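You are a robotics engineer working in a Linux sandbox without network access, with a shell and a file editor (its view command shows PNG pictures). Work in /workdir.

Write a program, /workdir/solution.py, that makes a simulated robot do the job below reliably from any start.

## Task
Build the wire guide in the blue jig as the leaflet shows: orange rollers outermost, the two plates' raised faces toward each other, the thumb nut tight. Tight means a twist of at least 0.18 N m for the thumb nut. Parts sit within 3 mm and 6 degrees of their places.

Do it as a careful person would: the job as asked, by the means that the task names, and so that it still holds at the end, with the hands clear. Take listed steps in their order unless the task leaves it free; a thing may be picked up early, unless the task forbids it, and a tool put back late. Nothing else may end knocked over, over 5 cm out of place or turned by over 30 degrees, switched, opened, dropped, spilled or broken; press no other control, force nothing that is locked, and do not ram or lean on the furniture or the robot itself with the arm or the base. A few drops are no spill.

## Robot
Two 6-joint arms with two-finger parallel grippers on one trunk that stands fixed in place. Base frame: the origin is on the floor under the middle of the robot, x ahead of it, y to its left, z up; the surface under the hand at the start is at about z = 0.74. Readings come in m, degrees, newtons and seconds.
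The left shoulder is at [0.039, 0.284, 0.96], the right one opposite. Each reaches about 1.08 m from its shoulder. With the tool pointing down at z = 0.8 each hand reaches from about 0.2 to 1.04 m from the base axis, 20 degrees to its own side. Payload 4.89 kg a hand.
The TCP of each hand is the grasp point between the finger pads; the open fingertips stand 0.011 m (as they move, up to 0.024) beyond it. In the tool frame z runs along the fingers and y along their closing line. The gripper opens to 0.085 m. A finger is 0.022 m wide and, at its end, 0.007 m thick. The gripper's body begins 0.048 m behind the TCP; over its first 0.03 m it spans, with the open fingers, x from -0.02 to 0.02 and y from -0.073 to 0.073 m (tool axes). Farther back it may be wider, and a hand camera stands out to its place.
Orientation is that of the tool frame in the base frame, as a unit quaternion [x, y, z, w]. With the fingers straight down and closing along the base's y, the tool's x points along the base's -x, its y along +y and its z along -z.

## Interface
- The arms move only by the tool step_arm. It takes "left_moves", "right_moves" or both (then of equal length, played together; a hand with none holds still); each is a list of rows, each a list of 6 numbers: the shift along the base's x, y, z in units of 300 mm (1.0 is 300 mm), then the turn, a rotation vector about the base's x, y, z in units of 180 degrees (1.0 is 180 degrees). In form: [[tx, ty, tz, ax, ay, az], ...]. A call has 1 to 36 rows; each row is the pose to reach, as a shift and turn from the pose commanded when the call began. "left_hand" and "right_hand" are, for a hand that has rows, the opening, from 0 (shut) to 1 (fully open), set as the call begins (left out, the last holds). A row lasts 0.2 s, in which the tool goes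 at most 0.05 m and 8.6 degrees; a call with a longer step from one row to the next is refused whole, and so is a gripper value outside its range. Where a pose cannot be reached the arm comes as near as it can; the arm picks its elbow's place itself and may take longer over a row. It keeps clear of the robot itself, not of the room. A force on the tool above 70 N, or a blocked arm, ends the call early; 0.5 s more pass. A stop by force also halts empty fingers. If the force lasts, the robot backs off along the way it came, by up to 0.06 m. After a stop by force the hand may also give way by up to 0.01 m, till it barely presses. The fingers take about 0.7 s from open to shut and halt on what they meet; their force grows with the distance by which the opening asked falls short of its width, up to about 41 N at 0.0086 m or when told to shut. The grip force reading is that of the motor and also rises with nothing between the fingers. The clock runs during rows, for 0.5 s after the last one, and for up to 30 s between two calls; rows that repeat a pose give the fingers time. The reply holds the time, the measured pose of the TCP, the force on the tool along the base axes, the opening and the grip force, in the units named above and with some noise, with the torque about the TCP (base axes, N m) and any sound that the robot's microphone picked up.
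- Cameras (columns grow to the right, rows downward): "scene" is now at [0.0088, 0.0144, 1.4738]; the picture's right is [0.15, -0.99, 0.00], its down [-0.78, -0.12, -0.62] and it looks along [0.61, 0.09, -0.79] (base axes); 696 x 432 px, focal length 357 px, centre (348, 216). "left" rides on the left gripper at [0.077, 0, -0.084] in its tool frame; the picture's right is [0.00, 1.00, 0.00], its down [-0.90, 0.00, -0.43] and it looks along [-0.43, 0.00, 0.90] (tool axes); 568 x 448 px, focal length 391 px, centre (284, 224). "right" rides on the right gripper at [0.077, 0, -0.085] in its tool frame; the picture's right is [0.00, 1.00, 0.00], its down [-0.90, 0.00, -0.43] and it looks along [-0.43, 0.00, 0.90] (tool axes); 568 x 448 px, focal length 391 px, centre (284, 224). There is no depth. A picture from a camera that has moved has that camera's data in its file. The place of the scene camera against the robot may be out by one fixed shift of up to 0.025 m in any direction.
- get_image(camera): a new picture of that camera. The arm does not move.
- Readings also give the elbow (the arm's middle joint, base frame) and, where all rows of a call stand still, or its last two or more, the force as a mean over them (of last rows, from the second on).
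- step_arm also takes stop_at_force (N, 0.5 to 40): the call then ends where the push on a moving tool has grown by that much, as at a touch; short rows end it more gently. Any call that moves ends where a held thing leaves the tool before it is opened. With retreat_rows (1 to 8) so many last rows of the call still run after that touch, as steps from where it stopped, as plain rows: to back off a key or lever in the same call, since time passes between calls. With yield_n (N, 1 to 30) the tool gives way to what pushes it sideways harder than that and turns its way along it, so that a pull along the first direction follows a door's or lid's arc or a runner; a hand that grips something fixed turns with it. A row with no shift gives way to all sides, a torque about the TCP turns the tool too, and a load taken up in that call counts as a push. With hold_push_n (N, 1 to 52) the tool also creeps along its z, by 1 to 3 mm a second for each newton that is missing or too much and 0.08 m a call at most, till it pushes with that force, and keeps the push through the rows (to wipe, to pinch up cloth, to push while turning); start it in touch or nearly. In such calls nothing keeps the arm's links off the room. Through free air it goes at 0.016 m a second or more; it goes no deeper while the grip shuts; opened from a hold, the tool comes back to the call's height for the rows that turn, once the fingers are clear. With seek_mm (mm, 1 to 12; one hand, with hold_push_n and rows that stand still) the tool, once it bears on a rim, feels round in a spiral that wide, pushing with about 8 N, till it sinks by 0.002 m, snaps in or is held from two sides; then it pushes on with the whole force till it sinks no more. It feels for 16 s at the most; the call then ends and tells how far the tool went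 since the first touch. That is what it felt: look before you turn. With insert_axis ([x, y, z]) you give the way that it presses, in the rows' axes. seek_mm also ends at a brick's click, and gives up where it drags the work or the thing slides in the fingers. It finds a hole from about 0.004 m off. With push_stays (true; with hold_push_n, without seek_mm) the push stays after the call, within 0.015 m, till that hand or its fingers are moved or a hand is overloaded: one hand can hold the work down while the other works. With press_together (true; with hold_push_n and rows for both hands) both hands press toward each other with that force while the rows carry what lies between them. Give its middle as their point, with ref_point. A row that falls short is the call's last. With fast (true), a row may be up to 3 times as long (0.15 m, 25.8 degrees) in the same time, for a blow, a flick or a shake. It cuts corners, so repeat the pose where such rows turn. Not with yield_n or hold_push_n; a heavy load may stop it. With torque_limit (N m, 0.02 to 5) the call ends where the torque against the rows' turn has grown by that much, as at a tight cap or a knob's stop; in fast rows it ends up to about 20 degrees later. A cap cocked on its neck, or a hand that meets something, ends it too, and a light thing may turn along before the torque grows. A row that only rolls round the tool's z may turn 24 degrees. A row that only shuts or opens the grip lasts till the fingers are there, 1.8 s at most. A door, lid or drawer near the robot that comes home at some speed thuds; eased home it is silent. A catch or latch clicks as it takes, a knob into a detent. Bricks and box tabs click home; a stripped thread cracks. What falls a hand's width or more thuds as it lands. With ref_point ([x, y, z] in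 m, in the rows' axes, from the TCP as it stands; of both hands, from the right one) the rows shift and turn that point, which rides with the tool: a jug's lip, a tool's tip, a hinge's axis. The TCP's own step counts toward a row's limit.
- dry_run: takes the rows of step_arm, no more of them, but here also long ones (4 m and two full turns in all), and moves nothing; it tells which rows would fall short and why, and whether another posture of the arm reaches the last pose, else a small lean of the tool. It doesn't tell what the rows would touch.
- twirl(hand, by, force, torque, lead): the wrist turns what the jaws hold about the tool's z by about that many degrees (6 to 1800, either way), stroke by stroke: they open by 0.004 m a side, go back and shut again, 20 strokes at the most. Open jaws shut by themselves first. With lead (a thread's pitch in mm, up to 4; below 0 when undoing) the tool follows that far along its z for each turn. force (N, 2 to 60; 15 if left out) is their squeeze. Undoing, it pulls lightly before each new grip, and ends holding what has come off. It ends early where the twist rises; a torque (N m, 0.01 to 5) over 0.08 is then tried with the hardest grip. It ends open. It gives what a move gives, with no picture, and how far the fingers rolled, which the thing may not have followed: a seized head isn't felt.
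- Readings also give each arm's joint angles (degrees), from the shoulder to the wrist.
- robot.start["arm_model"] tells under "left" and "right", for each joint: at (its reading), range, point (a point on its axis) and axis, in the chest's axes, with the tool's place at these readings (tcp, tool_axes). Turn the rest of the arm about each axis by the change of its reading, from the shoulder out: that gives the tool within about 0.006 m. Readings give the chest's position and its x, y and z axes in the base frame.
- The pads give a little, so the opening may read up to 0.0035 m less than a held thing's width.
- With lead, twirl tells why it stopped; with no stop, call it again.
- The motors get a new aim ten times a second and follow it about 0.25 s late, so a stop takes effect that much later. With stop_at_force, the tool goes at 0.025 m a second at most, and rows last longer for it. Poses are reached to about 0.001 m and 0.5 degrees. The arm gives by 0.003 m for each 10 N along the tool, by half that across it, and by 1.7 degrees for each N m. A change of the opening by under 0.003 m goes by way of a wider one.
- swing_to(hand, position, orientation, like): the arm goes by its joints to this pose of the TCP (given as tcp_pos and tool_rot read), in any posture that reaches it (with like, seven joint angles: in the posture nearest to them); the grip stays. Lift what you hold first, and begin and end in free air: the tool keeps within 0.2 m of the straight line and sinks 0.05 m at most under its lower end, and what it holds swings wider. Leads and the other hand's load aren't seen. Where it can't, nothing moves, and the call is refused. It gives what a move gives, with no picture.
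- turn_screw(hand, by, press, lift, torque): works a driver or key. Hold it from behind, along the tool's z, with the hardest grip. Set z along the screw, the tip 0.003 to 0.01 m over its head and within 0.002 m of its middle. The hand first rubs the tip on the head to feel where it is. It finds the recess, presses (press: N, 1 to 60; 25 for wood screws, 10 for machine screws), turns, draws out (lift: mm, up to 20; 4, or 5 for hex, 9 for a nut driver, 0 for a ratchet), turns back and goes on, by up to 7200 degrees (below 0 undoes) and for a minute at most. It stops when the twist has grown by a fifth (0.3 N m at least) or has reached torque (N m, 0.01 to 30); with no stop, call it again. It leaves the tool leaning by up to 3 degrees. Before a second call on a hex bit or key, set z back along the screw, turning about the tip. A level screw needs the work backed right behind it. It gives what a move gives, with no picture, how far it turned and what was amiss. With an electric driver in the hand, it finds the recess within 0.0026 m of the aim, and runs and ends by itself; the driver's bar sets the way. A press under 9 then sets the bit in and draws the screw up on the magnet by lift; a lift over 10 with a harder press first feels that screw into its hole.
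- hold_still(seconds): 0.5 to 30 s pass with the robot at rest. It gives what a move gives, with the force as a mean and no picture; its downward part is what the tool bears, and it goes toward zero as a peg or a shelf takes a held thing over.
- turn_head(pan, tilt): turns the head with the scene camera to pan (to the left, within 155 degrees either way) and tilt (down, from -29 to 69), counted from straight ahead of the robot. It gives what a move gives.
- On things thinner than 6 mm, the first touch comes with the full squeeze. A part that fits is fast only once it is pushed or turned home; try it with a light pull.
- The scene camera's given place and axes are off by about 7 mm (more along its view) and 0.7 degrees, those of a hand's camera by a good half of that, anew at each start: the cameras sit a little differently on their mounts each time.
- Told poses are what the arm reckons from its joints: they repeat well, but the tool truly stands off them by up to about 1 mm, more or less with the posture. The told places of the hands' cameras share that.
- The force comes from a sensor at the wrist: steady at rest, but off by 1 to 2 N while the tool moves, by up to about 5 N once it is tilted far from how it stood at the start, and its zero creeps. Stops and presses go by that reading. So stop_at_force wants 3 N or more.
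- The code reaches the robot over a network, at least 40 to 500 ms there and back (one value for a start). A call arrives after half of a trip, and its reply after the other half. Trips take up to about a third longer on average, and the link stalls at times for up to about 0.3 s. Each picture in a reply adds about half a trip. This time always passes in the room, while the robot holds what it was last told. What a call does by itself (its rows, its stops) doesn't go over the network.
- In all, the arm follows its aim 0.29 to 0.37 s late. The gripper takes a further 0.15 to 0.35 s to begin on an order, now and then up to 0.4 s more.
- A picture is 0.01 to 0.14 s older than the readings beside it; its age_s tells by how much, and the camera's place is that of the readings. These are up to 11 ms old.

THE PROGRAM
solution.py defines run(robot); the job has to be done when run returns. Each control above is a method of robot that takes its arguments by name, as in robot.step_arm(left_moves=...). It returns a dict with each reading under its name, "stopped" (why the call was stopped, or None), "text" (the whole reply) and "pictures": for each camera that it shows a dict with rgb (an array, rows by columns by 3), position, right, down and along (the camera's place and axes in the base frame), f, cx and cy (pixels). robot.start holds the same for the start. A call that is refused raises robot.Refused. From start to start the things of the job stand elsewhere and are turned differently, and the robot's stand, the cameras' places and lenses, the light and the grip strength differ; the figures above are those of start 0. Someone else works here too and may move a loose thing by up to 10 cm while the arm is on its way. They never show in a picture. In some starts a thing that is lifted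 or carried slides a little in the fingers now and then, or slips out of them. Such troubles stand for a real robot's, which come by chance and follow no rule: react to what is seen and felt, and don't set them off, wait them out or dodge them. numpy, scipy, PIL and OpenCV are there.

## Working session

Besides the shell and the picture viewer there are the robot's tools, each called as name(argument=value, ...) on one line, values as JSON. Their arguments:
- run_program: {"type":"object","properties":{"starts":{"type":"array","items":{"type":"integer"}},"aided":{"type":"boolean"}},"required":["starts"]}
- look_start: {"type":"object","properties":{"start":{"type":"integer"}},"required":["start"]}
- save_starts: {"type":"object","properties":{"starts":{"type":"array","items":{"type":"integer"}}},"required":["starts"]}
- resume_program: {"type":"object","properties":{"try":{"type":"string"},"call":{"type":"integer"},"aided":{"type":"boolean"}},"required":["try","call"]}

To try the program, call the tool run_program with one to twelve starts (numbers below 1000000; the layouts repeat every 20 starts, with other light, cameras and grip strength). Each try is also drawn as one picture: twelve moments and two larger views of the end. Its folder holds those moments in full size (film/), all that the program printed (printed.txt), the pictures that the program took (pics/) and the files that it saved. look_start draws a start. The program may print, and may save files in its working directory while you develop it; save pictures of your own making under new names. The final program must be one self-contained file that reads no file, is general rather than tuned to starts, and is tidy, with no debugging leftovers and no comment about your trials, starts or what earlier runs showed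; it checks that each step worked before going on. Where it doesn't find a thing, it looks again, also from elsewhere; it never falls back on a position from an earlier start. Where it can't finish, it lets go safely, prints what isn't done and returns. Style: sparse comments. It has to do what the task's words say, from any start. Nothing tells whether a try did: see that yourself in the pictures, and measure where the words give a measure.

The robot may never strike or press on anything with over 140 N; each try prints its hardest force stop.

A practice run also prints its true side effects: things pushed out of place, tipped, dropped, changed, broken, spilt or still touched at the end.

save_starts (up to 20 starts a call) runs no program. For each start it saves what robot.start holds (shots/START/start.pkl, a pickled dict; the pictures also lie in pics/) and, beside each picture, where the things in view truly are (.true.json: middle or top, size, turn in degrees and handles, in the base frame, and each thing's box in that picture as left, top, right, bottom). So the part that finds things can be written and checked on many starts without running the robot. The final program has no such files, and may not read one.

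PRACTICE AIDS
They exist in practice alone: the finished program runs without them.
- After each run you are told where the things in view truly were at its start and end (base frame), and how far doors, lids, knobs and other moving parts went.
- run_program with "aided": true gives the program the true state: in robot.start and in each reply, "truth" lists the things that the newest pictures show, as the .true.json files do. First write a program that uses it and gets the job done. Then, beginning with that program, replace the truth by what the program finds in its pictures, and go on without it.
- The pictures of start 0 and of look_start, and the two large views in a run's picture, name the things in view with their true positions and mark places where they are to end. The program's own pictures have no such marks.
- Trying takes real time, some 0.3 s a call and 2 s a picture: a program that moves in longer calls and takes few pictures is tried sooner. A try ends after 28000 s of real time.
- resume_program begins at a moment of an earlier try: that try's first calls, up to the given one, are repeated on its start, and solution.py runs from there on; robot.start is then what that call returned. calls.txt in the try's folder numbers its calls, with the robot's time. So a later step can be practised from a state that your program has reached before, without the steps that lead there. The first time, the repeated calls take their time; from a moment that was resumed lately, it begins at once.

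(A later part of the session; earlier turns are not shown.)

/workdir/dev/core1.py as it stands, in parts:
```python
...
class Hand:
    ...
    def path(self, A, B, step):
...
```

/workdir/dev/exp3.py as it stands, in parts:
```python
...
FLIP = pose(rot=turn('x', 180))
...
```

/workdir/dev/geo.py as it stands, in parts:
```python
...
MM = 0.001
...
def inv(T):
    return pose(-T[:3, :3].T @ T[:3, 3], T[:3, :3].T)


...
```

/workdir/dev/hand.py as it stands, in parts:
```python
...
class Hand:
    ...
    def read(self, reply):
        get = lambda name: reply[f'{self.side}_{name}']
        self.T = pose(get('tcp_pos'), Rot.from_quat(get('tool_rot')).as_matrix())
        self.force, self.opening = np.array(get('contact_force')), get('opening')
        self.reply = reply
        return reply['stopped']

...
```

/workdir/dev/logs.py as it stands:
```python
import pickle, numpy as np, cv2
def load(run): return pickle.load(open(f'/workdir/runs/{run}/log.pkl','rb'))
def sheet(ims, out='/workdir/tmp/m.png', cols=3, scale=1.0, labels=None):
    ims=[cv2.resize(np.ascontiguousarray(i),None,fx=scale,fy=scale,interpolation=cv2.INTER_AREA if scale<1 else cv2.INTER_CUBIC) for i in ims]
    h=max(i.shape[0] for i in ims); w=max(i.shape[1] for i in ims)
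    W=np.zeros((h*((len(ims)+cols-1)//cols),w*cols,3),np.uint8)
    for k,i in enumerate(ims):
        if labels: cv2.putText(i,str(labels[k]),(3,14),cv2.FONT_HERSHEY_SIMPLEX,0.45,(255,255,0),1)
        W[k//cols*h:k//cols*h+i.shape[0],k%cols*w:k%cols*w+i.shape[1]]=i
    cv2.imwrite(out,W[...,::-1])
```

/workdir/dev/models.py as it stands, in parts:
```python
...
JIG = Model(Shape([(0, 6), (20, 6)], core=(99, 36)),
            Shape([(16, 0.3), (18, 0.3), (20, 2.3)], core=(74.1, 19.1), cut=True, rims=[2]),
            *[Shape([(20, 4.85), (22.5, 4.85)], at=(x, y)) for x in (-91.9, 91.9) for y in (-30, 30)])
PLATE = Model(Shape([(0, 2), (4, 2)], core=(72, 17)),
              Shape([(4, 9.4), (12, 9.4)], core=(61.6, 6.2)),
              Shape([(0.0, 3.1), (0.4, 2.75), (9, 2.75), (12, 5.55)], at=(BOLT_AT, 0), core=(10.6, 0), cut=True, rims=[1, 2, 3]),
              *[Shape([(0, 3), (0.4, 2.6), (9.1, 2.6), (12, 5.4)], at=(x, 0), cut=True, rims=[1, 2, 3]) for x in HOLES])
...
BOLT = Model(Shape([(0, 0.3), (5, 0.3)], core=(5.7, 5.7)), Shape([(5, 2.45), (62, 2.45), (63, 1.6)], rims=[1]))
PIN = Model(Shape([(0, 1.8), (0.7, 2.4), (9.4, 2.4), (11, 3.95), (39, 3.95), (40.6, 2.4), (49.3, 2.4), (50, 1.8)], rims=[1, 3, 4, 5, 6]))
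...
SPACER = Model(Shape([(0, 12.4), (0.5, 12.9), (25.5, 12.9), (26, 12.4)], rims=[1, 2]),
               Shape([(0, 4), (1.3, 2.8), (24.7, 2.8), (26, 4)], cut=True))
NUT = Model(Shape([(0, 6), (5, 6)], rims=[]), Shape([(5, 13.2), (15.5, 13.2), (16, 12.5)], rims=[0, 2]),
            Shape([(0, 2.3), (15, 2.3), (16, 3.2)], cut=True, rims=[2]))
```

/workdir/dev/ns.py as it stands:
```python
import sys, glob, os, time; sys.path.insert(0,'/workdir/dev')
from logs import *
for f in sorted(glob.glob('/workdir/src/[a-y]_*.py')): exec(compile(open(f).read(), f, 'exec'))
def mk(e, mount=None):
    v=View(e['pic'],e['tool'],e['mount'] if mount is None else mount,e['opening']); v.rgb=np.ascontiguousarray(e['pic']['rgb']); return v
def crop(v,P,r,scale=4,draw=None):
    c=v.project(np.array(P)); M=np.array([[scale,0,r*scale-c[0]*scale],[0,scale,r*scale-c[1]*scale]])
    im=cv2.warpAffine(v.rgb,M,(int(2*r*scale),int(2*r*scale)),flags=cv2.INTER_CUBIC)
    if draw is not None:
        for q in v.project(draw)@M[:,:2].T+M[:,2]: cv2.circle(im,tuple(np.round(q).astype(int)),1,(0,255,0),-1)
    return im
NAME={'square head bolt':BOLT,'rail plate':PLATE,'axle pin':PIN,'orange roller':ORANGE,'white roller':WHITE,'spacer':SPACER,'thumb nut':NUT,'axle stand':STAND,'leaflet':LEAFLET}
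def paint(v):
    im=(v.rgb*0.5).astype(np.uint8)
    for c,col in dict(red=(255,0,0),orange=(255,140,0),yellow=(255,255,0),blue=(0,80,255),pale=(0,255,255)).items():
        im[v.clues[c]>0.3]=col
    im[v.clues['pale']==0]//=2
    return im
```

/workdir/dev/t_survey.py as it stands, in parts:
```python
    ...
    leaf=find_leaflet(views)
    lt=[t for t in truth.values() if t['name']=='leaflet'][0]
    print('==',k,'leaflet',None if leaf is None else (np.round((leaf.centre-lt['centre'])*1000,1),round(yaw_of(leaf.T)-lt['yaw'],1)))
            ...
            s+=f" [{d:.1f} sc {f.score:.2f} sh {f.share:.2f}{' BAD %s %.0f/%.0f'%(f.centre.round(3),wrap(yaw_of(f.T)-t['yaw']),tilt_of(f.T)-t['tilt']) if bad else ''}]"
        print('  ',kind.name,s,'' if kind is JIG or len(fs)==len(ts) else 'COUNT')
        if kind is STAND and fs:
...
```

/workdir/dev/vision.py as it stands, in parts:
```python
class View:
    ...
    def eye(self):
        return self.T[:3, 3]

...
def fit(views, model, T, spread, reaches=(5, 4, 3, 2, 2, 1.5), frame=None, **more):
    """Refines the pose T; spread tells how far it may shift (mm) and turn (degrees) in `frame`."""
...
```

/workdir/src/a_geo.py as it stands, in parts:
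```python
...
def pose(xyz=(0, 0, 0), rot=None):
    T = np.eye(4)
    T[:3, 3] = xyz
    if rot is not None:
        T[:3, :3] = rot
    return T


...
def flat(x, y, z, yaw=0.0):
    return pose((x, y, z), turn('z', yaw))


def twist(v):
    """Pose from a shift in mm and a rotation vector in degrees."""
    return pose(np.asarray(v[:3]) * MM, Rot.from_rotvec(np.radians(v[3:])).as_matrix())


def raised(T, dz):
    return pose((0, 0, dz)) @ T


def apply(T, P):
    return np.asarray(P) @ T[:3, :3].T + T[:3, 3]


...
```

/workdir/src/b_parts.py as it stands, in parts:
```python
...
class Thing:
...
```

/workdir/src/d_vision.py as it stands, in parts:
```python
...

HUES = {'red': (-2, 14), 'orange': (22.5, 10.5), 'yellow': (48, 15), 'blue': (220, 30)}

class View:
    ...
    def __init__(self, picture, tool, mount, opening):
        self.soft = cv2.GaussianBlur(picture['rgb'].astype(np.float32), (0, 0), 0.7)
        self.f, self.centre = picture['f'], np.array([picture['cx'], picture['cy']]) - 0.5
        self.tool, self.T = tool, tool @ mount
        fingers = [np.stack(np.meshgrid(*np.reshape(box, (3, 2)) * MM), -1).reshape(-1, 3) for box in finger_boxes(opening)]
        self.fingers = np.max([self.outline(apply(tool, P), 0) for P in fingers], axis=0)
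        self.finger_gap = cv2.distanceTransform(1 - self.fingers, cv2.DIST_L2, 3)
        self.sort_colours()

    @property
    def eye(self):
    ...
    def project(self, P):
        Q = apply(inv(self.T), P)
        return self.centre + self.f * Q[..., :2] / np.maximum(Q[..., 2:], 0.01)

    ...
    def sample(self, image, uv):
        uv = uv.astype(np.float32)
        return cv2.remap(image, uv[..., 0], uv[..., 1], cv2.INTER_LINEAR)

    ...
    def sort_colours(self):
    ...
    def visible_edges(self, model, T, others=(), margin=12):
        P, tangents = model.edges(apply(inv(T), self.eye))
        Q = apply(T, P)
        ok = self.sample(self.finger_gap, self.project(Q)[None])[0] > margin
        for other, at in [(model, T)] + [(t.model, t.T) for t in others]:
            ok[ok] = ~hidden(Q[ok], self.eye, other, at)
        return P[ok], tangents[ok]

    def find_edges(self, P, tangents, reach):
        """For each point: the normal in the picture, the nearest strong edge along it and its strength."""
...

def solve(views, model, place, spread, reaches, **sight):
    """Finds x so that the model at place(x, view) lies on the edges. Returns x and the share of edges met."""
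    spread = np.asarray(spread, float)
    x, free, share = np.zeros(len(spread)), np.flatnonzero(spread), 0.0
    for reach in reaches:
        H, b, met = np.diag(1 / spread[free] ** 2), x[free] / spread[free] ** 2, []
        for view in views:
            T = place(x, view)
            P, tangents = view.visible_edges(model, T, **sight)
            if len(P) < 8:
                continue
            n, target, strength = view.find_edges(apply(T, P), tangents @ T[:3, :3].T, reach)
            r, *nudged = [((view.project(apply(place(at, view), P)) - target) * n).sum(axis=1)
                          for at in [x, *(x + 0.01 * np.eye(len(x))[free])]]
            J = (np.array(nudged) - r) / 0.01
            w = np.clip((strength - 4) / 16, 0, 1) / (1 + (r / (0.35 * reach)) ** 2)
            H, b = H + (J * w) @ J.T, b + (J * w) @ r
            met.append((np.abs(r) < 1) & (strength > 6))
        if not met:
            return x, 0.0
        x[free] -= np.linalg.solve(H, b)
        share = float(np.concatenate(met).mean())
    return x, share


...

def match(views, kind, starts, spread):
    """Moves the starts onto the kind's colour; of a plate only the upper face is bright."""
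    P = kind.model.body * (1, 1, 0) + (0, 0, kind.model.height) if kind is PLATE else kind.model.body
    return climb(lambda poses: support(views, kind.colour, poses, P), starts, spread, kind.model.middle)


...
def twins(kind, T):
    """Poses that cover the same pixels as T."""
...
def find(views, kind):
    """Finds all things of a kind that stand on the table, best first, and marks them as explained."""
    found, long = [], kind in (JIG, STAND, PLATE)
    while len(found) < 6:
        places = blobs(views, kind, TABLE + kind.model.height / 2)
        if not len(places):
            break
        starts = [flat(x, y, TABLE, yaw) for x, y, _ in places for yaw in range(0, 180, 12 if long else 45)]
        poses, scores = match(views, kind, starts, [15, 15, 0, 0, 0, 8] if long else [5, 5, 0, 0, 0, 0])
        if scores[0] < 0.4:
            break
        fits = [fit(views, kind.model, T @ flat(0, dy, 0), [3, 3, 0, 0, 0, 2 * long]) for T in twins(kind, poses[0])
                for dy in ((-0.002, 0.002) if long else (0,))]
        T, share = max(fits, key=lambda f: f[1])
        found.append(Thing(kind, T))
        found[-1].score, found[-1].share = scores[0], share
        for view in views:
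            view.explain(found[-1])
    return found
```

```bash
cd /workdir && cat > dev/t2.py <<'E'
exec(open('/workdir/dev/ns.py').read())
S=pickle.load(open('/workdir/tmp/survey.pkl','rb'))
def stats(views,model,T):
    R=[];St=[]
    for v in views:
        P,tg=v.visible_edges(model,T)
        if len(P)<8: continue
        n,target,st=v.find_edges(apply(T,P),tg@T[:3,:3].T,1.5)
        R.append(((v.project(apply(T,P))-target)*n).sum(1)); St.append(st)
    if not R: return np.zeros(5)
    r=np.concatenate(R); st=np.concatenate(St); met=(abs(r)<1)&(st>6)
    q=np.exp(-0.5*(r/0.6)**2)*np.clip(st/30,0,1)
    q2=np.exp(-0.5*(r/0.6)**2)*np.sqrt(st/30)
    return np.array([met.mean(),(met-0.45).sum(),(q-0.25).sum(),(q2-0.3).sum(),(q2-0.15).sum()])
for k in S:
    if k=='009_start17': continue
    mount=[e for e in S[k] if 'find' in e['tag']][0]['mount']
    es=[e for e in S[k] if e['tag']=='survey']
    views=[mk(e,mount) for e in es]
    truth={tuple(t['centre']):t for e in es for t in e['truth'] if t['name']=='rail plate'}
    sets=[(views,flat(*t['centre'],t['yaw'])@(FLIP if t['tilt']>90 else np.eye(4))@pose((0,0,-0.006)),'survey') for t in truth.values()]
    for tag in ('plate1 find','plate2 find'):
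        e=[e for e in S[k] if e['tag']==tag]
        if e: sets.append(([mk(e[-1])],e[-1]['T'],'close'))
    for vs,T,tag in sets:
        out=[]
        for U in twins(PLATE,T):
            out.append(np.max([stats(vs,PLATE.model,fit(vs,PLATE.model,U@flat(0,dy,0),[3,3,0,0,0,2])[0]) for dy in (-0.002,0.002)],axis=0))
        out=np.array(out)
        print(k,tag,'up  ' if T[2,2]>0 else 'down','true',out[0].round(2),'ratio',(out[1:].max(0)/out[0]).round(2))
E
python3 dev/t2.py
```

```text
007_start1 survey up   true [6.8000e-01 4.6500e+02 4.1628e+02 6.6532e+02 9.6232e+02] ratio [0.81 0.42 0.57 0.61 0.74]
007_start1 survey down true [  0.71 269.6  273.86 507.96 662.61] ratio [0.88 0.68 0.62 0.71 0.78]
007_start1 close up   true [  0.85 233.85 170.32 234.72 322.77] ratio [ 0.47 -0.07  0.14  0.21  0.32]
007_start1 close down true [  0.9  123.7   98.89 155.74 196.84] ratio [0.64 0.3  0.42 0.5  0.61]
008_start2 survey up   true [8.90000e-01 7.01550e+02 6.31450e+02 1.20599e+03 1.44674e+03] ratio [0.78 0.39 0.54 0.59 0.67]
008_start2 survey down true [8.0000e-01 3.2130e+02 3.3459e+02 8.2254e+02 9.5844e+02] ratio [0.9  0.79 0.7  0.73 0.77]
008_start2 close up   true [  0.34 -65.    -9.25  40.18 127.18] ratio [ 1.29  0.06 -3.98  2.46  1.11]
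008_start2 close down true [  0.92 134.95 150.38 310.77 354.12] ratio [0.63 0.29 0.45 0.53 0.59]
008_start3 survey up   true [7.0000e-01 3.4105e+02 3.3900e+02 5.5743e+02 7.5978e+02] ratio [0.8  0.45 0.61 0.65 0.74]
008_start3 survey down true [  0.81 222.65 230.09 504.22 597.67] ratio [0.87 0.67 0.71 0.75 0.79]
008_start3 close up   true [  0.4  -31.05  16.77  69.02 157.37] ratio [1.05 0.31 2.36 1.19 0.98]
008_start3 close down true [  0.95 144.5  158.88 261.97 305.47] ratio [0.67 0.38 0.63 0.68 0.73]
008_start5 survey up   true [7.4000e-01 3.6810e+02 3.8702e+02 6.6911e+02 8.6141e+02] ratio [0.89 0.42 0.59 0.65 0.73]
008_start5 survey down true [7.5000e-01 3.7575e+02 3.9229e+02 7.6209e+02 9.4884e+02] ratio [0.79 0.48 0.64 0.71 0.76]
008_start5 close up   true [  0.39 -31.75  16.83  60.72 146.97] ratio [0.96 0.63 1.3  0.94 0.79]
008_start5 close down true [  0.97 146.   128.08 205.63 247.63] ratio [0.65 0.36 0.54 0.61 0.68]
009_start10 survey up   true [8.0000e-01 4.7620e+02 4.4288e+02 7.1660e+02 9.1820e+02] ratio [0.79 0.52 0.61 0.67 0.76]
009_start10 survey down true [7.2000e-01 2.8755e+02 2.9212e+02 5.9180e+02 7.5395e+02] ratio [0.86 0.61 0.72 0.79 0.84]
009_start10 close up   true [  0.93 284.95 271.05 376.75 465.1 ] ratio [0.62 0.26 0.42 0.47 0.57]
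009_start10 close down true [  0.93 138.5  133.97 205.08 248.58] ratio [0.68 0.38 0.59 0.64 0.71]
009_start11 survey up   true [7.90000e-01 4.80350e+02 5.07150e+02 8.86460e+02 1.09886e+03] ratio [0.8  0.53 0.67 0.68 0.74]
009_start11 survey down true [7.2000e-01 2.6820e+02 2.9470e+02 6.4444e+02 7.9504e+02] ratio [0.9  0.74 0.74 0.8  0.87]
009_start11 close up   true [  0.39 -34.1   17.93  49.4  136.1 ] ratio [1.07 0.25 1.58 1.16 0.94]
009_start11 close down true [  0.76  89.95  90.34 171.32 214.67] ratio [0.7  0.29 0.62 0.75 0.81]
009_start12 survey up   true [7.7000e-01 4.0400e+02 4.2046e+02 7.5762e+02 9.4662e+02] ratio [1.04 0.68 0.59 0.63 0.71]
009_start12 survey down true [8.4000e-01 4.2855e+02 4.3357e+02 9.0555e+02 1.0707e+03] ratio [0.79 0.54 0.62 0.68 0.73]
009_start12 close up   true [  0.8  201.7  168.04 244.67 330.77] ratio [0.61 0.12 0.31 0.43 0.59]
009_start12 close down true [  0.95 144.4  147.96 248.98 292.18] ratio [0.65 0.35 0.48 0.53 0.61]
009_start13 survey up   true [  0.74 244.8  229.22 393.84 522.24] ratio [0.87 0.65 0.73 0.76 0.82]
009_start13 survey down true [  0.68 167.15 195.58 419.95 529.9 ] ratio [0.8  0.4  0.61 0.68 0.81]
009_start13 close up   true [  0.34 -60.75  -6.36  15.55 102.4 ] ratio [ 1.11  0.32 -4.    2.82  1.02]
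009_start13 close down true [  0.9  129.5  106.72 162.29 205.79] ratio [0.62 0.25 0.32 0.4  0.53]
009_start14 survey up   true [8.10000e-01 6.49200e+02 5.73700e+02 9.74060e+02 1.24466e+03] ratio [0.89 0.45 0.56 0.62 0.71]
009_start14 survey down true [7.5000e-01 3.6145e+02 3.4951e+02 7.5363e+02 9.3648e+02] ratio [0.9  0.74 0.71 0.77 0.81]
009_start14 close up   true [  0.37 -46.1   27.06  92.03 178.73] ratio [1.05 0.38 0.97 0.85 0.87]
009_start14 close down true [  0.91 132.4  142.88 256.01 299.21] ratio [0.67 0.37 0.63 0.7  0.75]
009_start15 survey up   true [8.30000e-01 5.86650e+02 5.66700e+02 9.95620e+02 1.23007e+03] ratio [0.72 0.36 0.51 0.55 0.64]
009_start15 survey down true [8.1000e-01 3.4025e+02 3.7778e+02 8.2853e+02 9.6878e+02] ratio [0.82 0.61 0.63 0.67 0.72]
009_start15 close up   true [  0.41 -25.65  19.3   78.98 165.53] ratio [0.99 0.57 1.41 0.89 0.88]
009_start15 close down true [  0.99 155.5  161.55 273.6  317.1 ] ratio [0.66 0.38 0.58 0.61 0.67]
009_start4 survey up   true [6.8000e-01 3.8275e+02 4.2805e+02 7.8225e+02 1.0320e+03] ratio [0.86 0.47 0.7  0.74 0.81]
009_start4 survey down true [7.6000e-01 2.9665e+02 3.3722e+02 6.9567e+02 8.3712e+02] ratio [0.87 0.67 0.75 0.79 0.82]
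009_start4 close up   true [  0.37 -48.15   3.47  55.34 143.39] ratio [1.02 0.45 6.79 1.36 1.05]
009_start4 close down true [  0.86 117.4  127.17 228.75 271.95] ratio [0.72 0.44 0.69 0.77 0.82]
009_start6 survey up   true [8.30000e-01 5.04150e+02 5.24960e+02 8.91070e+02 1.09102e+03] ratio [0.82 0.61 0.67 0.69 0.75]
009_start6 survey down true [7.80000e-01 4.07150e+02 4.10020e+02 9.03480e+02 1.08843e+03] ratio [0.84 0.63 0.72 0.77 0.81]
009_start6 close up   true [  0.91 266.9  267.57 406.71 493.41] ratio [ 0.43 -0.07  0.1   0.16  0.23]
009_start6 close down true [  0.97 148.95 155.16 304.89 348.24] ratio [0.66 0.38 0.48 0.54 0.6 ]
009_start7 survey up   true [  0.73 358.1  281.3  488.05 683.35] ratio [0.98 0.52 0.72 0.77 0.71]
009_start7 survey down true [  0.78 267.55 234.38 486.59 609.74] ratio [0.88 0.72 0.8  0.85 0.88]
009_start7 close up   true [  0.33 -69.1  -24.33   0.49  87.19] ratio [  1.19   0.25  -1.18 126.07   1.2 ]
009_start7 close down true [  0.9  128.4  112.64 182.93 226.13] ratio [0.65 0.32 0.38 0.46 0.57]
009_start8 survey up   true [6.50000e-01 4.00450e+02 4.06920e+02 7.13970e+02 1.01682e+03] ratio [0.98 0.5  0.64 0.68 0.79]
009_start8 survey down true [  0.68 198.45 218.29 474.55 606.55] ratio [0.88 0.65 0.79 0.85 0.88]
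009_start8 close up   true [  0.38 -42.25  19.05  58.64 146.39] ratio [ 1.24 -0.13  2.24  1.51  0.9 ]
009_start8 close down true [  0.88 122.4  103.47 169.69 212.89] ratio [0.63 0.25 0.37 0.47 0.58]
009_start9 survey up   true [8.30000e-01 6.65100e+02 6.22380e+02 1.01908e+03 1.28083e+03] ratio [0.75 0.45 0.56 0.57 0.65]
009_start9 survey down true [  0.76 252.3  269.8  563.   686.9 ] ratio [0.88 0.69 0.71 0.76 0.83]
009_start9 close up   true [  0.6   88.9   90.81 163.01 249.71] ratio [ 0.64 -0.2   0.26  0.37  0.53]
```

```bash
cd /workdir && python3 - <<'E'
p='src/d_vision.py'; s=open(p).read()
a=s.index('def solve('); b=s.index('def match(')
s=s[:a]+'''def solve(views, model, place, spread, reaches=(3, 2, 2, 1.5), **sight):
    """Finds x so that the model at place(x, view) lies on the edges. Also returns how well each edge point is met."""
    spread = np.asarray(spread, float)
    x, free = np.zeros(len(spread)), np.flatnonzero(spread)
    edges = [(view, *view.visible_edges(model, place(x, view), **sight)) for view in views]
    for reach in reaches:
        H, b, met = np.diag(1 / spread[free] ** 2), x[free] / spread[free] ** 2, []
        for view, P, tangents in edges:
            if len(P) < 8:
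                continue
            T = place(x, view)
            n, target, strength = view.find_edges(apply(T, P), tangents @ T[:3, :3].T, reach)
            r, *nudged = [((view.project(apply(place(at, view), P)) - target) * n).sum(axis=1)
                          for at in [x, *(x + 0.01 * np.eye(len(x))[free])]]
            J = (np.array(nudged) - r) / 0.01
            w = np.clip((strength - 4) / 16, 0, 1) / (1 + (r / (0.35 * reach)) ** 2)
            H, b = H + (J * w) @ J.T, b + (J * w) @ r
            met.extend(np.exp(-0.5 * (r / 0.6) ** 2) * np.clip(strength / 30, 0, 1))
        x[free] -= np.linalg.solve(H, b)
    return x, np.array(met or [0.0])


def place_all(poses, P):
    return P @ poses[:, :3, :3].transpose(0, 2, 1) + poses[:, None, :3, 3]


def climb(score, starts, spread, middle, rounds=40, axes=np.eye(3)):
    """Improves each of the poses by random steps about `middle`. Returns them and their scores, best first."""
    rng, poses = np.random.default_rng(0), np.array(starts)
    best = score(poses)
    for scale in np.geomspace(1, 0.08, rounds):
        step, trial = rng.normal(size=(len(poses), 6)) * spread * scale, poses.copy()
        trial[:, :3, :3] = Rot.from_rotvec(np.radians(step[:, 3:] @ axes.T)).as_matrix() @ poses[:, :3, :3]
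        trial[:, :3, 3] += (poses[:, :3, :3] - trial[:, :3, :3]) @ middle + step[:, :3] @ axes.T * MM
        new = score(trial)
        poses[new > best], best = trial[new > best], np.maximum(new, best)
    order = np.argsort(-best)
    return poses[order], best[order]


def fit(views, model, T, spread, axes=np.eye(3), **sight):
    """Lays the model on the edges near T; spread tells how far it may shift (mm) and turn (degrees) along `axes`."""
    edges = []
    for view in views:
        P, tangents = (a[::1 + len(a) // 200] for a in view.visible_edges(model, T, **sight))
        du, dv = (view.project(apply(T, P + 1e-4 * tangents)) - view.project(apply(T, P))).T
        if len(P):
            edges.append((view, P, np.c_[np.cos(2 * np.arctan2(du, -dv)), np.sin(2 * np.arctan2(du, -dv))]))
    if not edges:
        return Fit(T, 0.0, 0.0)
    along = lambda poses: sum((v.sample(v.grain, v.project(place_all(poses, P))) * n).sum(axis=(1, 2)) for v, P, n in edges)
    T = climb(along, [T] * 40, np.multiply(spread, 0.7), model.middle, 30, axes)[0][0]
    frame = pose(apply(T, model.middle), axes)
    place = lambda x, view=None: frame @ twist(x) @ inv(frame) @ T
    x, met = solve(views, model, place, spread, **sight)
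    return Fit(place(x), (met > 0.2).mean(), (met - 0.25).sum())


def best_fit(fits):
    return max(fits, key=lambda f: f.merit)


def support(views, colour, poses, P, weight=1.0):
    """For each pose, the mean clue under the points P, summed over the views."""
    Q = place_all(poses, P)
    return sum((view.sample(view.clues[colour], view.project(Q)) * weight).mean(axis=1) for view in views)


'''+s[b:]
s=s.replace("HUES = {","# share: the part of the model's visible edges that the pictures show; merit also grows with their number\nFit = namedtuple('Fit', 'T share merit')\n\nHUES = {")
s=s.replace('''        self.sort_colours()

''','''        gx, gy = (cv2.Sobel(self.soft, cv2.CV_32F, *d) / 4 for d in ((1, 0), (0, 1)))
        xx, xy, yy = (gx * gx).sum(axis=2), (gx * gy).sum(axis=2), (gy * gy).sum(axis=2)
        self.grain = cv2.GaussianBlur(np.dstack([xx - yy, 2 * xy]) / (xx + yy + 400)[..., None], (0, 0), 1)
        self.sort_colours()

''')
a=s.index("        fits = [fit(views, kind.model, T @ flat(0, dy"); b=s.index("        found.append(Thing(kind, T))")
s=s[:a]+"        T, share, _ = best_fit(fit(views, kind.model, T, [3, 3, 0, 0, 0, 2 * long]) for T in twins(kind, poses[0]))\n"+s[b:]
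open(p,'w').write(s)
p='dev/t_survey.py'; s=open(p).read()
s=s.replace("lt=[t for t in truth.values() if t['name']=='leaflet'][0]","lt=([t for t in truth.values() if t['name']=='leaflet']+[dict(centre=[0,0,0],yaw=0)])[0]")
s=s.replace("            bad=d>4","            if d>200 and f.share*f.score<0.5: s+=' (x)'; continue\n            bad=d>4").replace("'' if kind is JIG or len(fs)==len(ts) else 'COUNT'","'' if kind is JIG or len(fs)>=len(ts) else 'COUNT'")
open(p,'w').write(s)
E
python3 dev/t_survey.py | sed 's/np.float64//; s/array//' | awk '{printf "%s%s", ($1=="==" ? "\n" : ""), $0}' | sed 's/  */ /g; s/ sc / /g; s/ sh / /g'
```

```text
== 007_start1 leaflet (([ 3.1, -2.2, 0.5]), (-0.4)) jig [[0.661 0.079 0.751] 89.8 2.79 0.67] axle stand [1.2 2.95 0.83] rail plate [1.6 2.71 0.68] [0.8 2.68 0.73] (x) orange roller [1.1 3.87 0.69] [0.7 2.62 0.74] spacer [0.3 3.03 0.75] thumb nut [0.6 1.95 0.81] white roller [1.2 2.83 0.77] [0.7 1.86 0.85] (x) time 3.9
== 008_start2 leaflet (([ 3.8, -0.7, 0.5]), (-0.6)) jig [[0.711 0.18 0.751] 89.9 3.30 0.88] axle stand [1.2 3.39 0.93] rail plate [1.9 2.13 0.82] [0.6 2.09 0.87] (x) orange roller [1.8 3.06 0.88] [1.7 1.94 0.95] spacer [1.5 3.50 0.90] thumb nut [1.2 2.64 0.87] white roller [0.5 2.35 0.88] [1.5 1.43 0.96] (x) (x) time 4.2
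== 008_start3 leaflet (([3.6, 0.3, 0.5]), (0.1)) jig [[0.611 0.23 0.751] 90.0 2.73 0.88] axle stand [1.2 3.41 0.93] rail plate [0.9 1.85 0.70] [1.0 1.50 0.79] orange roller [1.2 3.72 0.80] [0.6 1.72 0.88] spacer [0.9 2.95 0.87] thumb nut [1.4 2.79 0.88] (x) white roller [0.5 3.34 0.91] [0.8 1.58 0.92] (x) (x) (x) (x) time 3.3
== 008_start5 leaflet (([2.9, 1.3, 0.5]), (-0.3)) jig [[0.61 0.08 0.751] 89.9 2.99 0.83] axle stand [1.1 2.40 0.90] rail plate [0.6 3.12 0.77] [0.8 1.66 0.74] (x) orange roller [0.8 3.28 0.79] [0.5 1.98 0.77] spacer [0.5 1.77 0.82] thumb nut [0.7 3.18 0.81] white roller [0.4 1.85 0.88] [1.0 1.31 0.88] time 3.5
== 009_start10 leaflet (([0.7, 0.1, 0.5]), (0.7)) jig [[0.71 0.18 0.751] 90.2 3.31 0.70] axle stand [0.4 3.42 0.70] rail plate [1.0 2.79 0.73] [0.7 1.80 0.80] (x) orange roller [0.5 3.92 0.73] [0.1 2.83 0.56] spacer [0.7 3.42 0.61] thumb nut [0.9 2.85 0.79] white roller [0.2 2.70 0.66] [1.0 1.49 0.60] (x) (x) (x) time 4.2
== 009_start11 leaflet (([2.6, 2.4, 0.5]), (0.3)) jig [[0.61 0.181 0.751] 90.0 2.95 0.77] axle stand [1.2 3.06 0.88] rail plate [0.0 2.44 0.76] [0.8 1.89 0.80] (x) orange roller [1.9 2.76 0.72] [1.0 2.46 0.77] spacer [1.6 3.68 0.84] thumb nut [1.2 1.94 0.87] white roller [1.1 2.47 0.76] [1.8 1.70 0.82] (x) (x) (x) time 3.6
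== 009_start12 leaflet (([ 1.8, -0.2, 0.5]), (-0.1)) jig [[0.609 0.13 0.751] 90.0 3.10 0.85] axle stand [0.7 3.00 0.87] rail plate [0.6 2.56 0.84] [0.4 1.70 0.78] (x) (x) orange roller [0.8 3.51 0.84] [0.6 1.94 0.76] spacer [0.8 1.96 0.83] thumb nut [0.2 2.47 0.75] white roller [1.0 2.56 0.87] [0.2 1.68 0.83] time 3.9
== 009_start13 leaflet (([3. , 0.9, 0.5]), (-0.1)) jig [[0.611 0.229 0.751] 90.0 2.75 0.78] axle stand [0.6 2.96 0.63] rail plate [0.9 1.84 0.69] [0.9 1.01 0.75] orange roller [0.3 3.92 0.73] [0.3 3.49 0.74] spacer [1.0 1.96 0.72] thumb nut [0.6 1.47 0.79] (x) white roller [0.6 2.67 0.75] [0.8 1.61 0.68] (x) (x) (x) (x) time 3.1
== 009_start14 leaflet (([998.8, 113.7, 873.5]), (-84.4)) jig [[0.71 0.18 0.751] 89.9 3.29 0.88] axle stand [0.3 3.69 0.91] rail plate [1.3 2.84 0.74] [0.6 2.24 0.81] (x) orange roller [0.5 3.19 0.83] [0.8 2.86 0.86] spacer [0.4 3.89 0.86] thumb nut [0.2 2.88 0.84] white roller [0.3 2.90 0.89] [0.5 2.42 0.87] (x) (x) (x) (x) time 5.3
== 009_start15 leaflet (([2.9, 0.2, 0.5]), (0.4)) jig [[0.71 0.129 0.751] 89.9 3.05 0.91] axle stand [1.3 3.04 0.94] rail plate [1.3 2.41 0.83] [0.8 1.84 0.81] (x) (x) orange roller [1.0 2.95 0.90] [0.3 2.08 0.89] spacer [1.0 3.73 0.90] thumb nut [1.2 3.40 0.85] white roller [0.7 3.53 0.88] [0.6 1.83 0.85] time 4.7
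== 009_start17 leaflet (([1009.1, 131.3, 873.5]), (-90.5)) jig [[0.754 0.071 0.751] 92.2 3.03 0.26] axle stand [0.7 2.50 0.44] (x) (x) rail plate [8.7 1.94 0.54 BAD [0.832 0.353 0.746] 179/0] [3.8 1.68 0.26] (x) orange roller [5.6 1.49 0.44 BAD [ 0.778 -0.177 0.752] 131/0] [7.5 1.19 0.51 BAD [ 0.821 -0.189 0.752] 125/0] spacer [4.8 1.96 0.21 BAD [0.61 0.153 0.753] 2/0] thumb nut (x) (x) (x) (x) (x) (x) white roller [3.9 1.05 0.50] (x) (x) [10.0 0.68 0.52 BAD [ 0.869 -0.213 0.752] 94/0] time 5.8
== 009_start4 leaflet (([1023.3, 208. , 873.5]), (-81.8)) jig [[0.759 0.179 0.751] 90.0 3.47 0.81] axle stand [1.6 3.56 0.89] (x) (x) rail plate [0.7 2.37 0.76] [0.6 2.12 0.69] (x) (x) orange roller [1.1 2.65 0.73] [1.9 1.83 0.81] spacer [0.9 2.36 0.84] thumb nut [0.2 2.42 0.84] (x) (x) (x) (x) (x) white roller [0.9 3.32 0.67] [1.2 1.73 0.72] time 5.5
== 009_start6 leaflet (([2.5, 4.3, 0.5]), (0.2)) jig [[0.661 0.18 0.751] 90.1 3.04 0.86] axle stand [1.0 3.43 0.83] rail plate [1.8 2.96 0.77] [0.7 1.54 0.81] (x) orange roller [1.3 2.96 0.66] [1.1 1.96 0.90] spacer [1.6 2.94 0.79] thumb nut [1.4 1.90 0.93] white roller [2.1 3.71 0.92] [1.3 1.81 0.88] (x) (x) (x) time 4.1
== 009_start7 leaflet (([2.8, 1.5, 0.5]), (-0.6)) jig [[0.61 0.23 0.751] 90.1 2.89 0.71] axle stand [0.3 3.28 0.78] rail plate [0.4 1.96 0.80] [0.7 1.91 0.72] orange roller [0.8 3.35 0.77] [0.4 3.22 0.67] spacer [0.7 3.45 0.74] thumb nut [1.3 1.97 0.64] white roller [0.5 3.58 0.77] [0.4 1.60 0.79] (x) (x) (x) (x) time 3.6
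== 009_start8 leaflet (([ 5. , -1.3, 0.5]), (-0.3)) jig [[0.712 0.229 0.751] 89.7 3.02 0.55] axle stand [3.3 3.70 0.67] rail plate [2.1 2.57 0.65] [2.5 1.81 0.67] orange roller [2.3 3.40 0.60] [2.1 3.22 0.59] spacer [2.7 1.92 0.67] thumb nut [2.5 3.59 0.69] white roller [2.1 2.69 0.70] [2.7 2.55 0.77] (x) (x) (x) (x) time 4.4
== 009_start9 leaflet (([999.1, 282.6, 873.5]), (-86.3)) jig [[0.76 0.229 0.751] 89.9 3.29 0.76] axle stand [0.8 2.36 0.95] (x) (x) (x) rail plate [0.7 2.18 0.83] [0.8 1.89 0.77] orange roller [0.6 2.90 0.88] [0.7 1.36 0.90] spacer [1.1 1.68 0.95] thumb nut [0.2 3.55 0.83] (x) (x) (x) (x) (x) white roller [0.8 2.20 0.92] [0.5 1.86 0.92] (x) (x) (x) time 4.9
```

```bash
cd /workdir && python3 dev/t_survey.py 009_start4 >/dev/null
```

```text
(no output)
```

View /workdir/tmp/m.png

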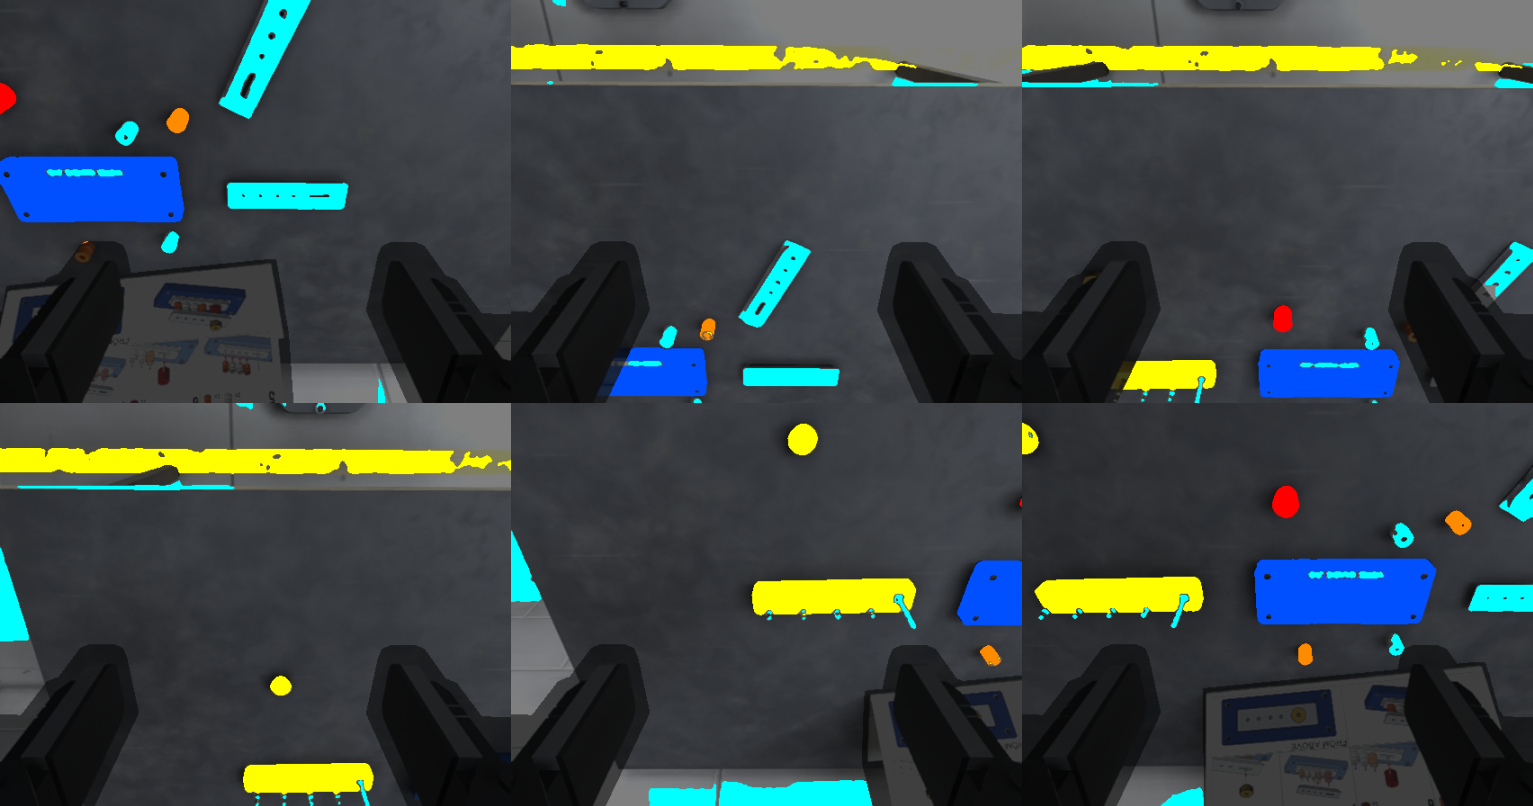

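```bash
cd /workdir && python3 -c "
import pickle
s=pickle.load(open('shots/0/start.pkl','rb'))
print(s.keys()); 
import pprint; pprint.pprint(s['arm_model']['left'],width=200,compact=True); print(s['arm_model'].keys()); pprint.pprint(s['arm_model']['right'],width=200,compact=True)
"; cat > dev/t3.py <<'E'
exec(open('/workdir/dev/ns.py').read())
import collections
K=dict(bolt=BOLT,plate1=PLATE,plate2=PLATE,spacer=SPACER,nut=NUT,**{f'pin{k}':PIN for k in range(4)},**{f'roller{k}':ORANGE for k in range(4)})
R=collections.defaultdict(list)
for r in sorted(glob.glob('/workdir/runs/00[89]*')):
    r=os.path.basename(r)
    if r in('009_start14','009_start17'): continue
    L=load(r); built=[]; prev=None
    for e in L:
        if not e['tag'].endswith(' done'): continue
        n=e['tag'].split()[0]; G=e['goal']
        if n=='bolt': G=raised(G,-0.001)
        if n=='nut': G=raised(G,-0.0036)
        v=mk(e); m=K[n].model
        f=fit([v],m,G,[0.7,0.7,0.7,0,0,0.3],others=built); R[n].append(round(f.share,2))
        if prev is not None:
            f=fit([prev],m,G,[0.7,0.7,0.7,0,0,0.3],others=built); R[n+' absent'].append(round(f.share,2))
        built.append(Thing(K[n],G)); prev=v
for k in sorted(R): print(k,np.array(R[k]))
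E
python3 dev/t3.py
```

```text
dict_keys(['stopped', 'text', 't', 'left_tcp_pos', 'left_tool_rot', 'left_contact_force', 'left_moment', 'left_opening', 'left_gripper_force', 'left_joint angles', 'left_elbow', 'right_tcp_pos', 'right_tool_rot', 'right_contact_force', 'right_moment', 'right_opening', 'right_gripper_force', 'right_joint angles', 'right_elbow', 'chest position', 'chest axes', 'head pan, tilt', 'pictures', 'arm_model'])
{'at': [8.73, 26.5, 0.0, 80.06, 106.6, 90.0, 8.76],
 'axis': [[0.0, 0.0, -1.0], [0.1518, 0.9884, 0.0], [0.0, 0.0, 0.0], [0.1518, 0.9884, 0.0], [-0.1518, -0.9884, 0.0], [0.9884, -0.1518, 0.0008], [-0.0007, 0.0002, 1.0]],
 'point': [[0.06, 0.42, 0.0], [0.0391, 0.2836, 0.0], [0.0391, 0.2836, 0.0], [0.2464, 0.3843, 0.3803], [0.6178, 0.3273, 0.2686], [0.5985, 0.2017, 0.2686], [0.6974, 0.1865, 0.1687]],
 'range': [[-170.0, 170.0], [-95.0, 112.0], [0.0, 0.0], [2.0, 164.0], [-66.0, 273.0], [-170.0, 170.0], [-175.0, 175.0]],
 'slides': [False, False, False, False, False, False, False],
 'tcp': [0.6975, 0.1865, 0.0267],
 'tool_axes': [[-1.0, -0.0006, -0.0007], [-0.0006, 1.0, -0.0002], [0.0007, -0.0002, -1.0]]}
dict_keys(['left', 'right'])
{'at': [-4.8, 0.41, 0.0, 110.51, 110.92, 90.01, -4.82],
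 'axis': [[0.0, 0.0, 1.0], [0.0836, 0.9965, 0.0], [0.0, 0.0, 0.0], [0.0836, 0.9965, 0.0], [-0.0836, -0.9965, 0.0], [-0.9965, 0.0836, -0.0001], [0.0001, -0.0001, -1.0]],
 'point': [[0.06, -0.42, 0.0], [0.0715, -0.2825, 0.0], [0.0715, -0.2825, 0.0], [0.0636, -0.4133, 0.425], [0.4285, -0.4439, 0.285], [0.4391, -0.3173, 0.285], [0.5388, -0.3257, 0.185]],
 'range': [[-170.0, 170.0], [-95.0, 112.0], [0.0, 0.0], [2.0, 164.0], [-66.0, 273.0], [-170.0, 170.0], [-175.0, 175.0]],
 'slides': [False, False, False, False, False, False, False],
 'tcp': [0.5388, -0.3257, 0.043],
 'tool_axes': [[-1.0, -0.0004, -0.0001], [-0.0004, 1.0, -0.0001], [0.0001, -0.0001, -1.0]]}
bolt [0.95 0.92 0.91 0.89 0.92 0.92 0.97 0.86 0.93 0.97 0.88 0.89 0.97]
nut [0.91 0.84 0.88 0.93 0.89 0.92 0.85 0.92 0.91 0.93 0.92]
nut absent [0.22 0.18 0.12 0.14 0.14 0.17 0.16 0.15 0.11 0.16 0.19]
pin0 [0.9  0.85 0.7  0.72 0.6  0.66 0.61 0.7  0.73 0.83 0.62 0.69 0.81]
pin0 absent [0.27 0.19 0.21 0.19 0.16 0.18 0.15 0.37 0.19 0.19 0.15 0.26 0.27]
pin1 [0.69 0.84 0.68 0.54 0.77 0.83 0.74 0.82 0.39 0.83 0.73 0.58 0.8 ]
pin1 absent [0.22 0.21 0.23 0.2  0.21 0.21 0.22 0.31 0.15 0.22 0.17 0.17 0.16]
pin2 [0.62 0.76 0.69 0.58 0.54 0.6  0.43 0.86 0.67 0.85 0.47 0.81 0.8 ]
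pin2 absent [0.24 0.22 0.2  0.23 0.19 0.15 0.21 0.37 0.17 0.21 0.16 0.15 0.22]
pin3 [0.86 0.81 0.82 0.85 0.8  0.81 0.7  0.88 0.42 0.87 0.71 0.79 0.87]
pin3 absent [0.36 0.36 0.07 0.3  0.1  0.09 0.07 0.16 0.34 0.1  0.27 0.25 0.13]
plate1 [0.84 0.84 0.86 0.82 0.89 0.89 0.85 0.89 0.72 0.92 0.8  0.81 0.89]
plate1 absent [0.32 0.34 0.32 0.29 0.32 0.33 0.3  0.23 0.35 0.31 0.2  0.33 0.33]
plate2 [0.97 0.95 0.83 0.85 0.93 0.88 0.83 0.88 0.94 0.91 0.94 0.84]
plate2 absent [0.31 0.27 0.31 0.33 0.34 0.31 0.34 0.28 0.34 0.32 0.33 0.38]
roller0 [0.92 0.89 0.86 0.9  0.87 0.9  0.87 0.89 0.87 0.89 0.86 0.93]
roller0 absent [0.19 0.14 0.21 0.14 0.17 0.15 0.11 0.14 0.17 0.18 0.12 0.18]
roller1 [0.97 0.87 0.89 0.86 0.94 0.89 0.89 0.84 0.92 0.89 0.95 0.93]
roller1 absent [0.15 0.13 0.19 0.13 0.13 0.15 0.13 0.13 0.15 0.15 0.1  0.19]
roller2 [0.92 0.89 0.9  0.88 0.94 0.87 0.89 0.92 0.83 0.93 0.84 0.91 0.96]
roller2 absent [0.16 0.17 0.16 0.12 0.14 0.11 0.08 0.14 0.19 0.13 0.07 0.14 0.14]
roller3 [0.89 0.87 0.81 0.87 0.88 0.86 0.82 0.86 0.86 0.87 0.88 0.89 0.87]
roller3 absent [0.35 0.22 0.15 0.34 0.26 0.27 0.18 0.15 0.34 0.25 0.24 0.22 0.08]
spacer [0.93 0.74 0.87 0.72 0.83 0.91 0.68 0.87 0.84 0.88 0.78 0.81]
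spacer absent [0.11 0.18 0.17 0.16 0.16 0.14 0.15 0.17 0.16 0.21 0.2  0.18]
```

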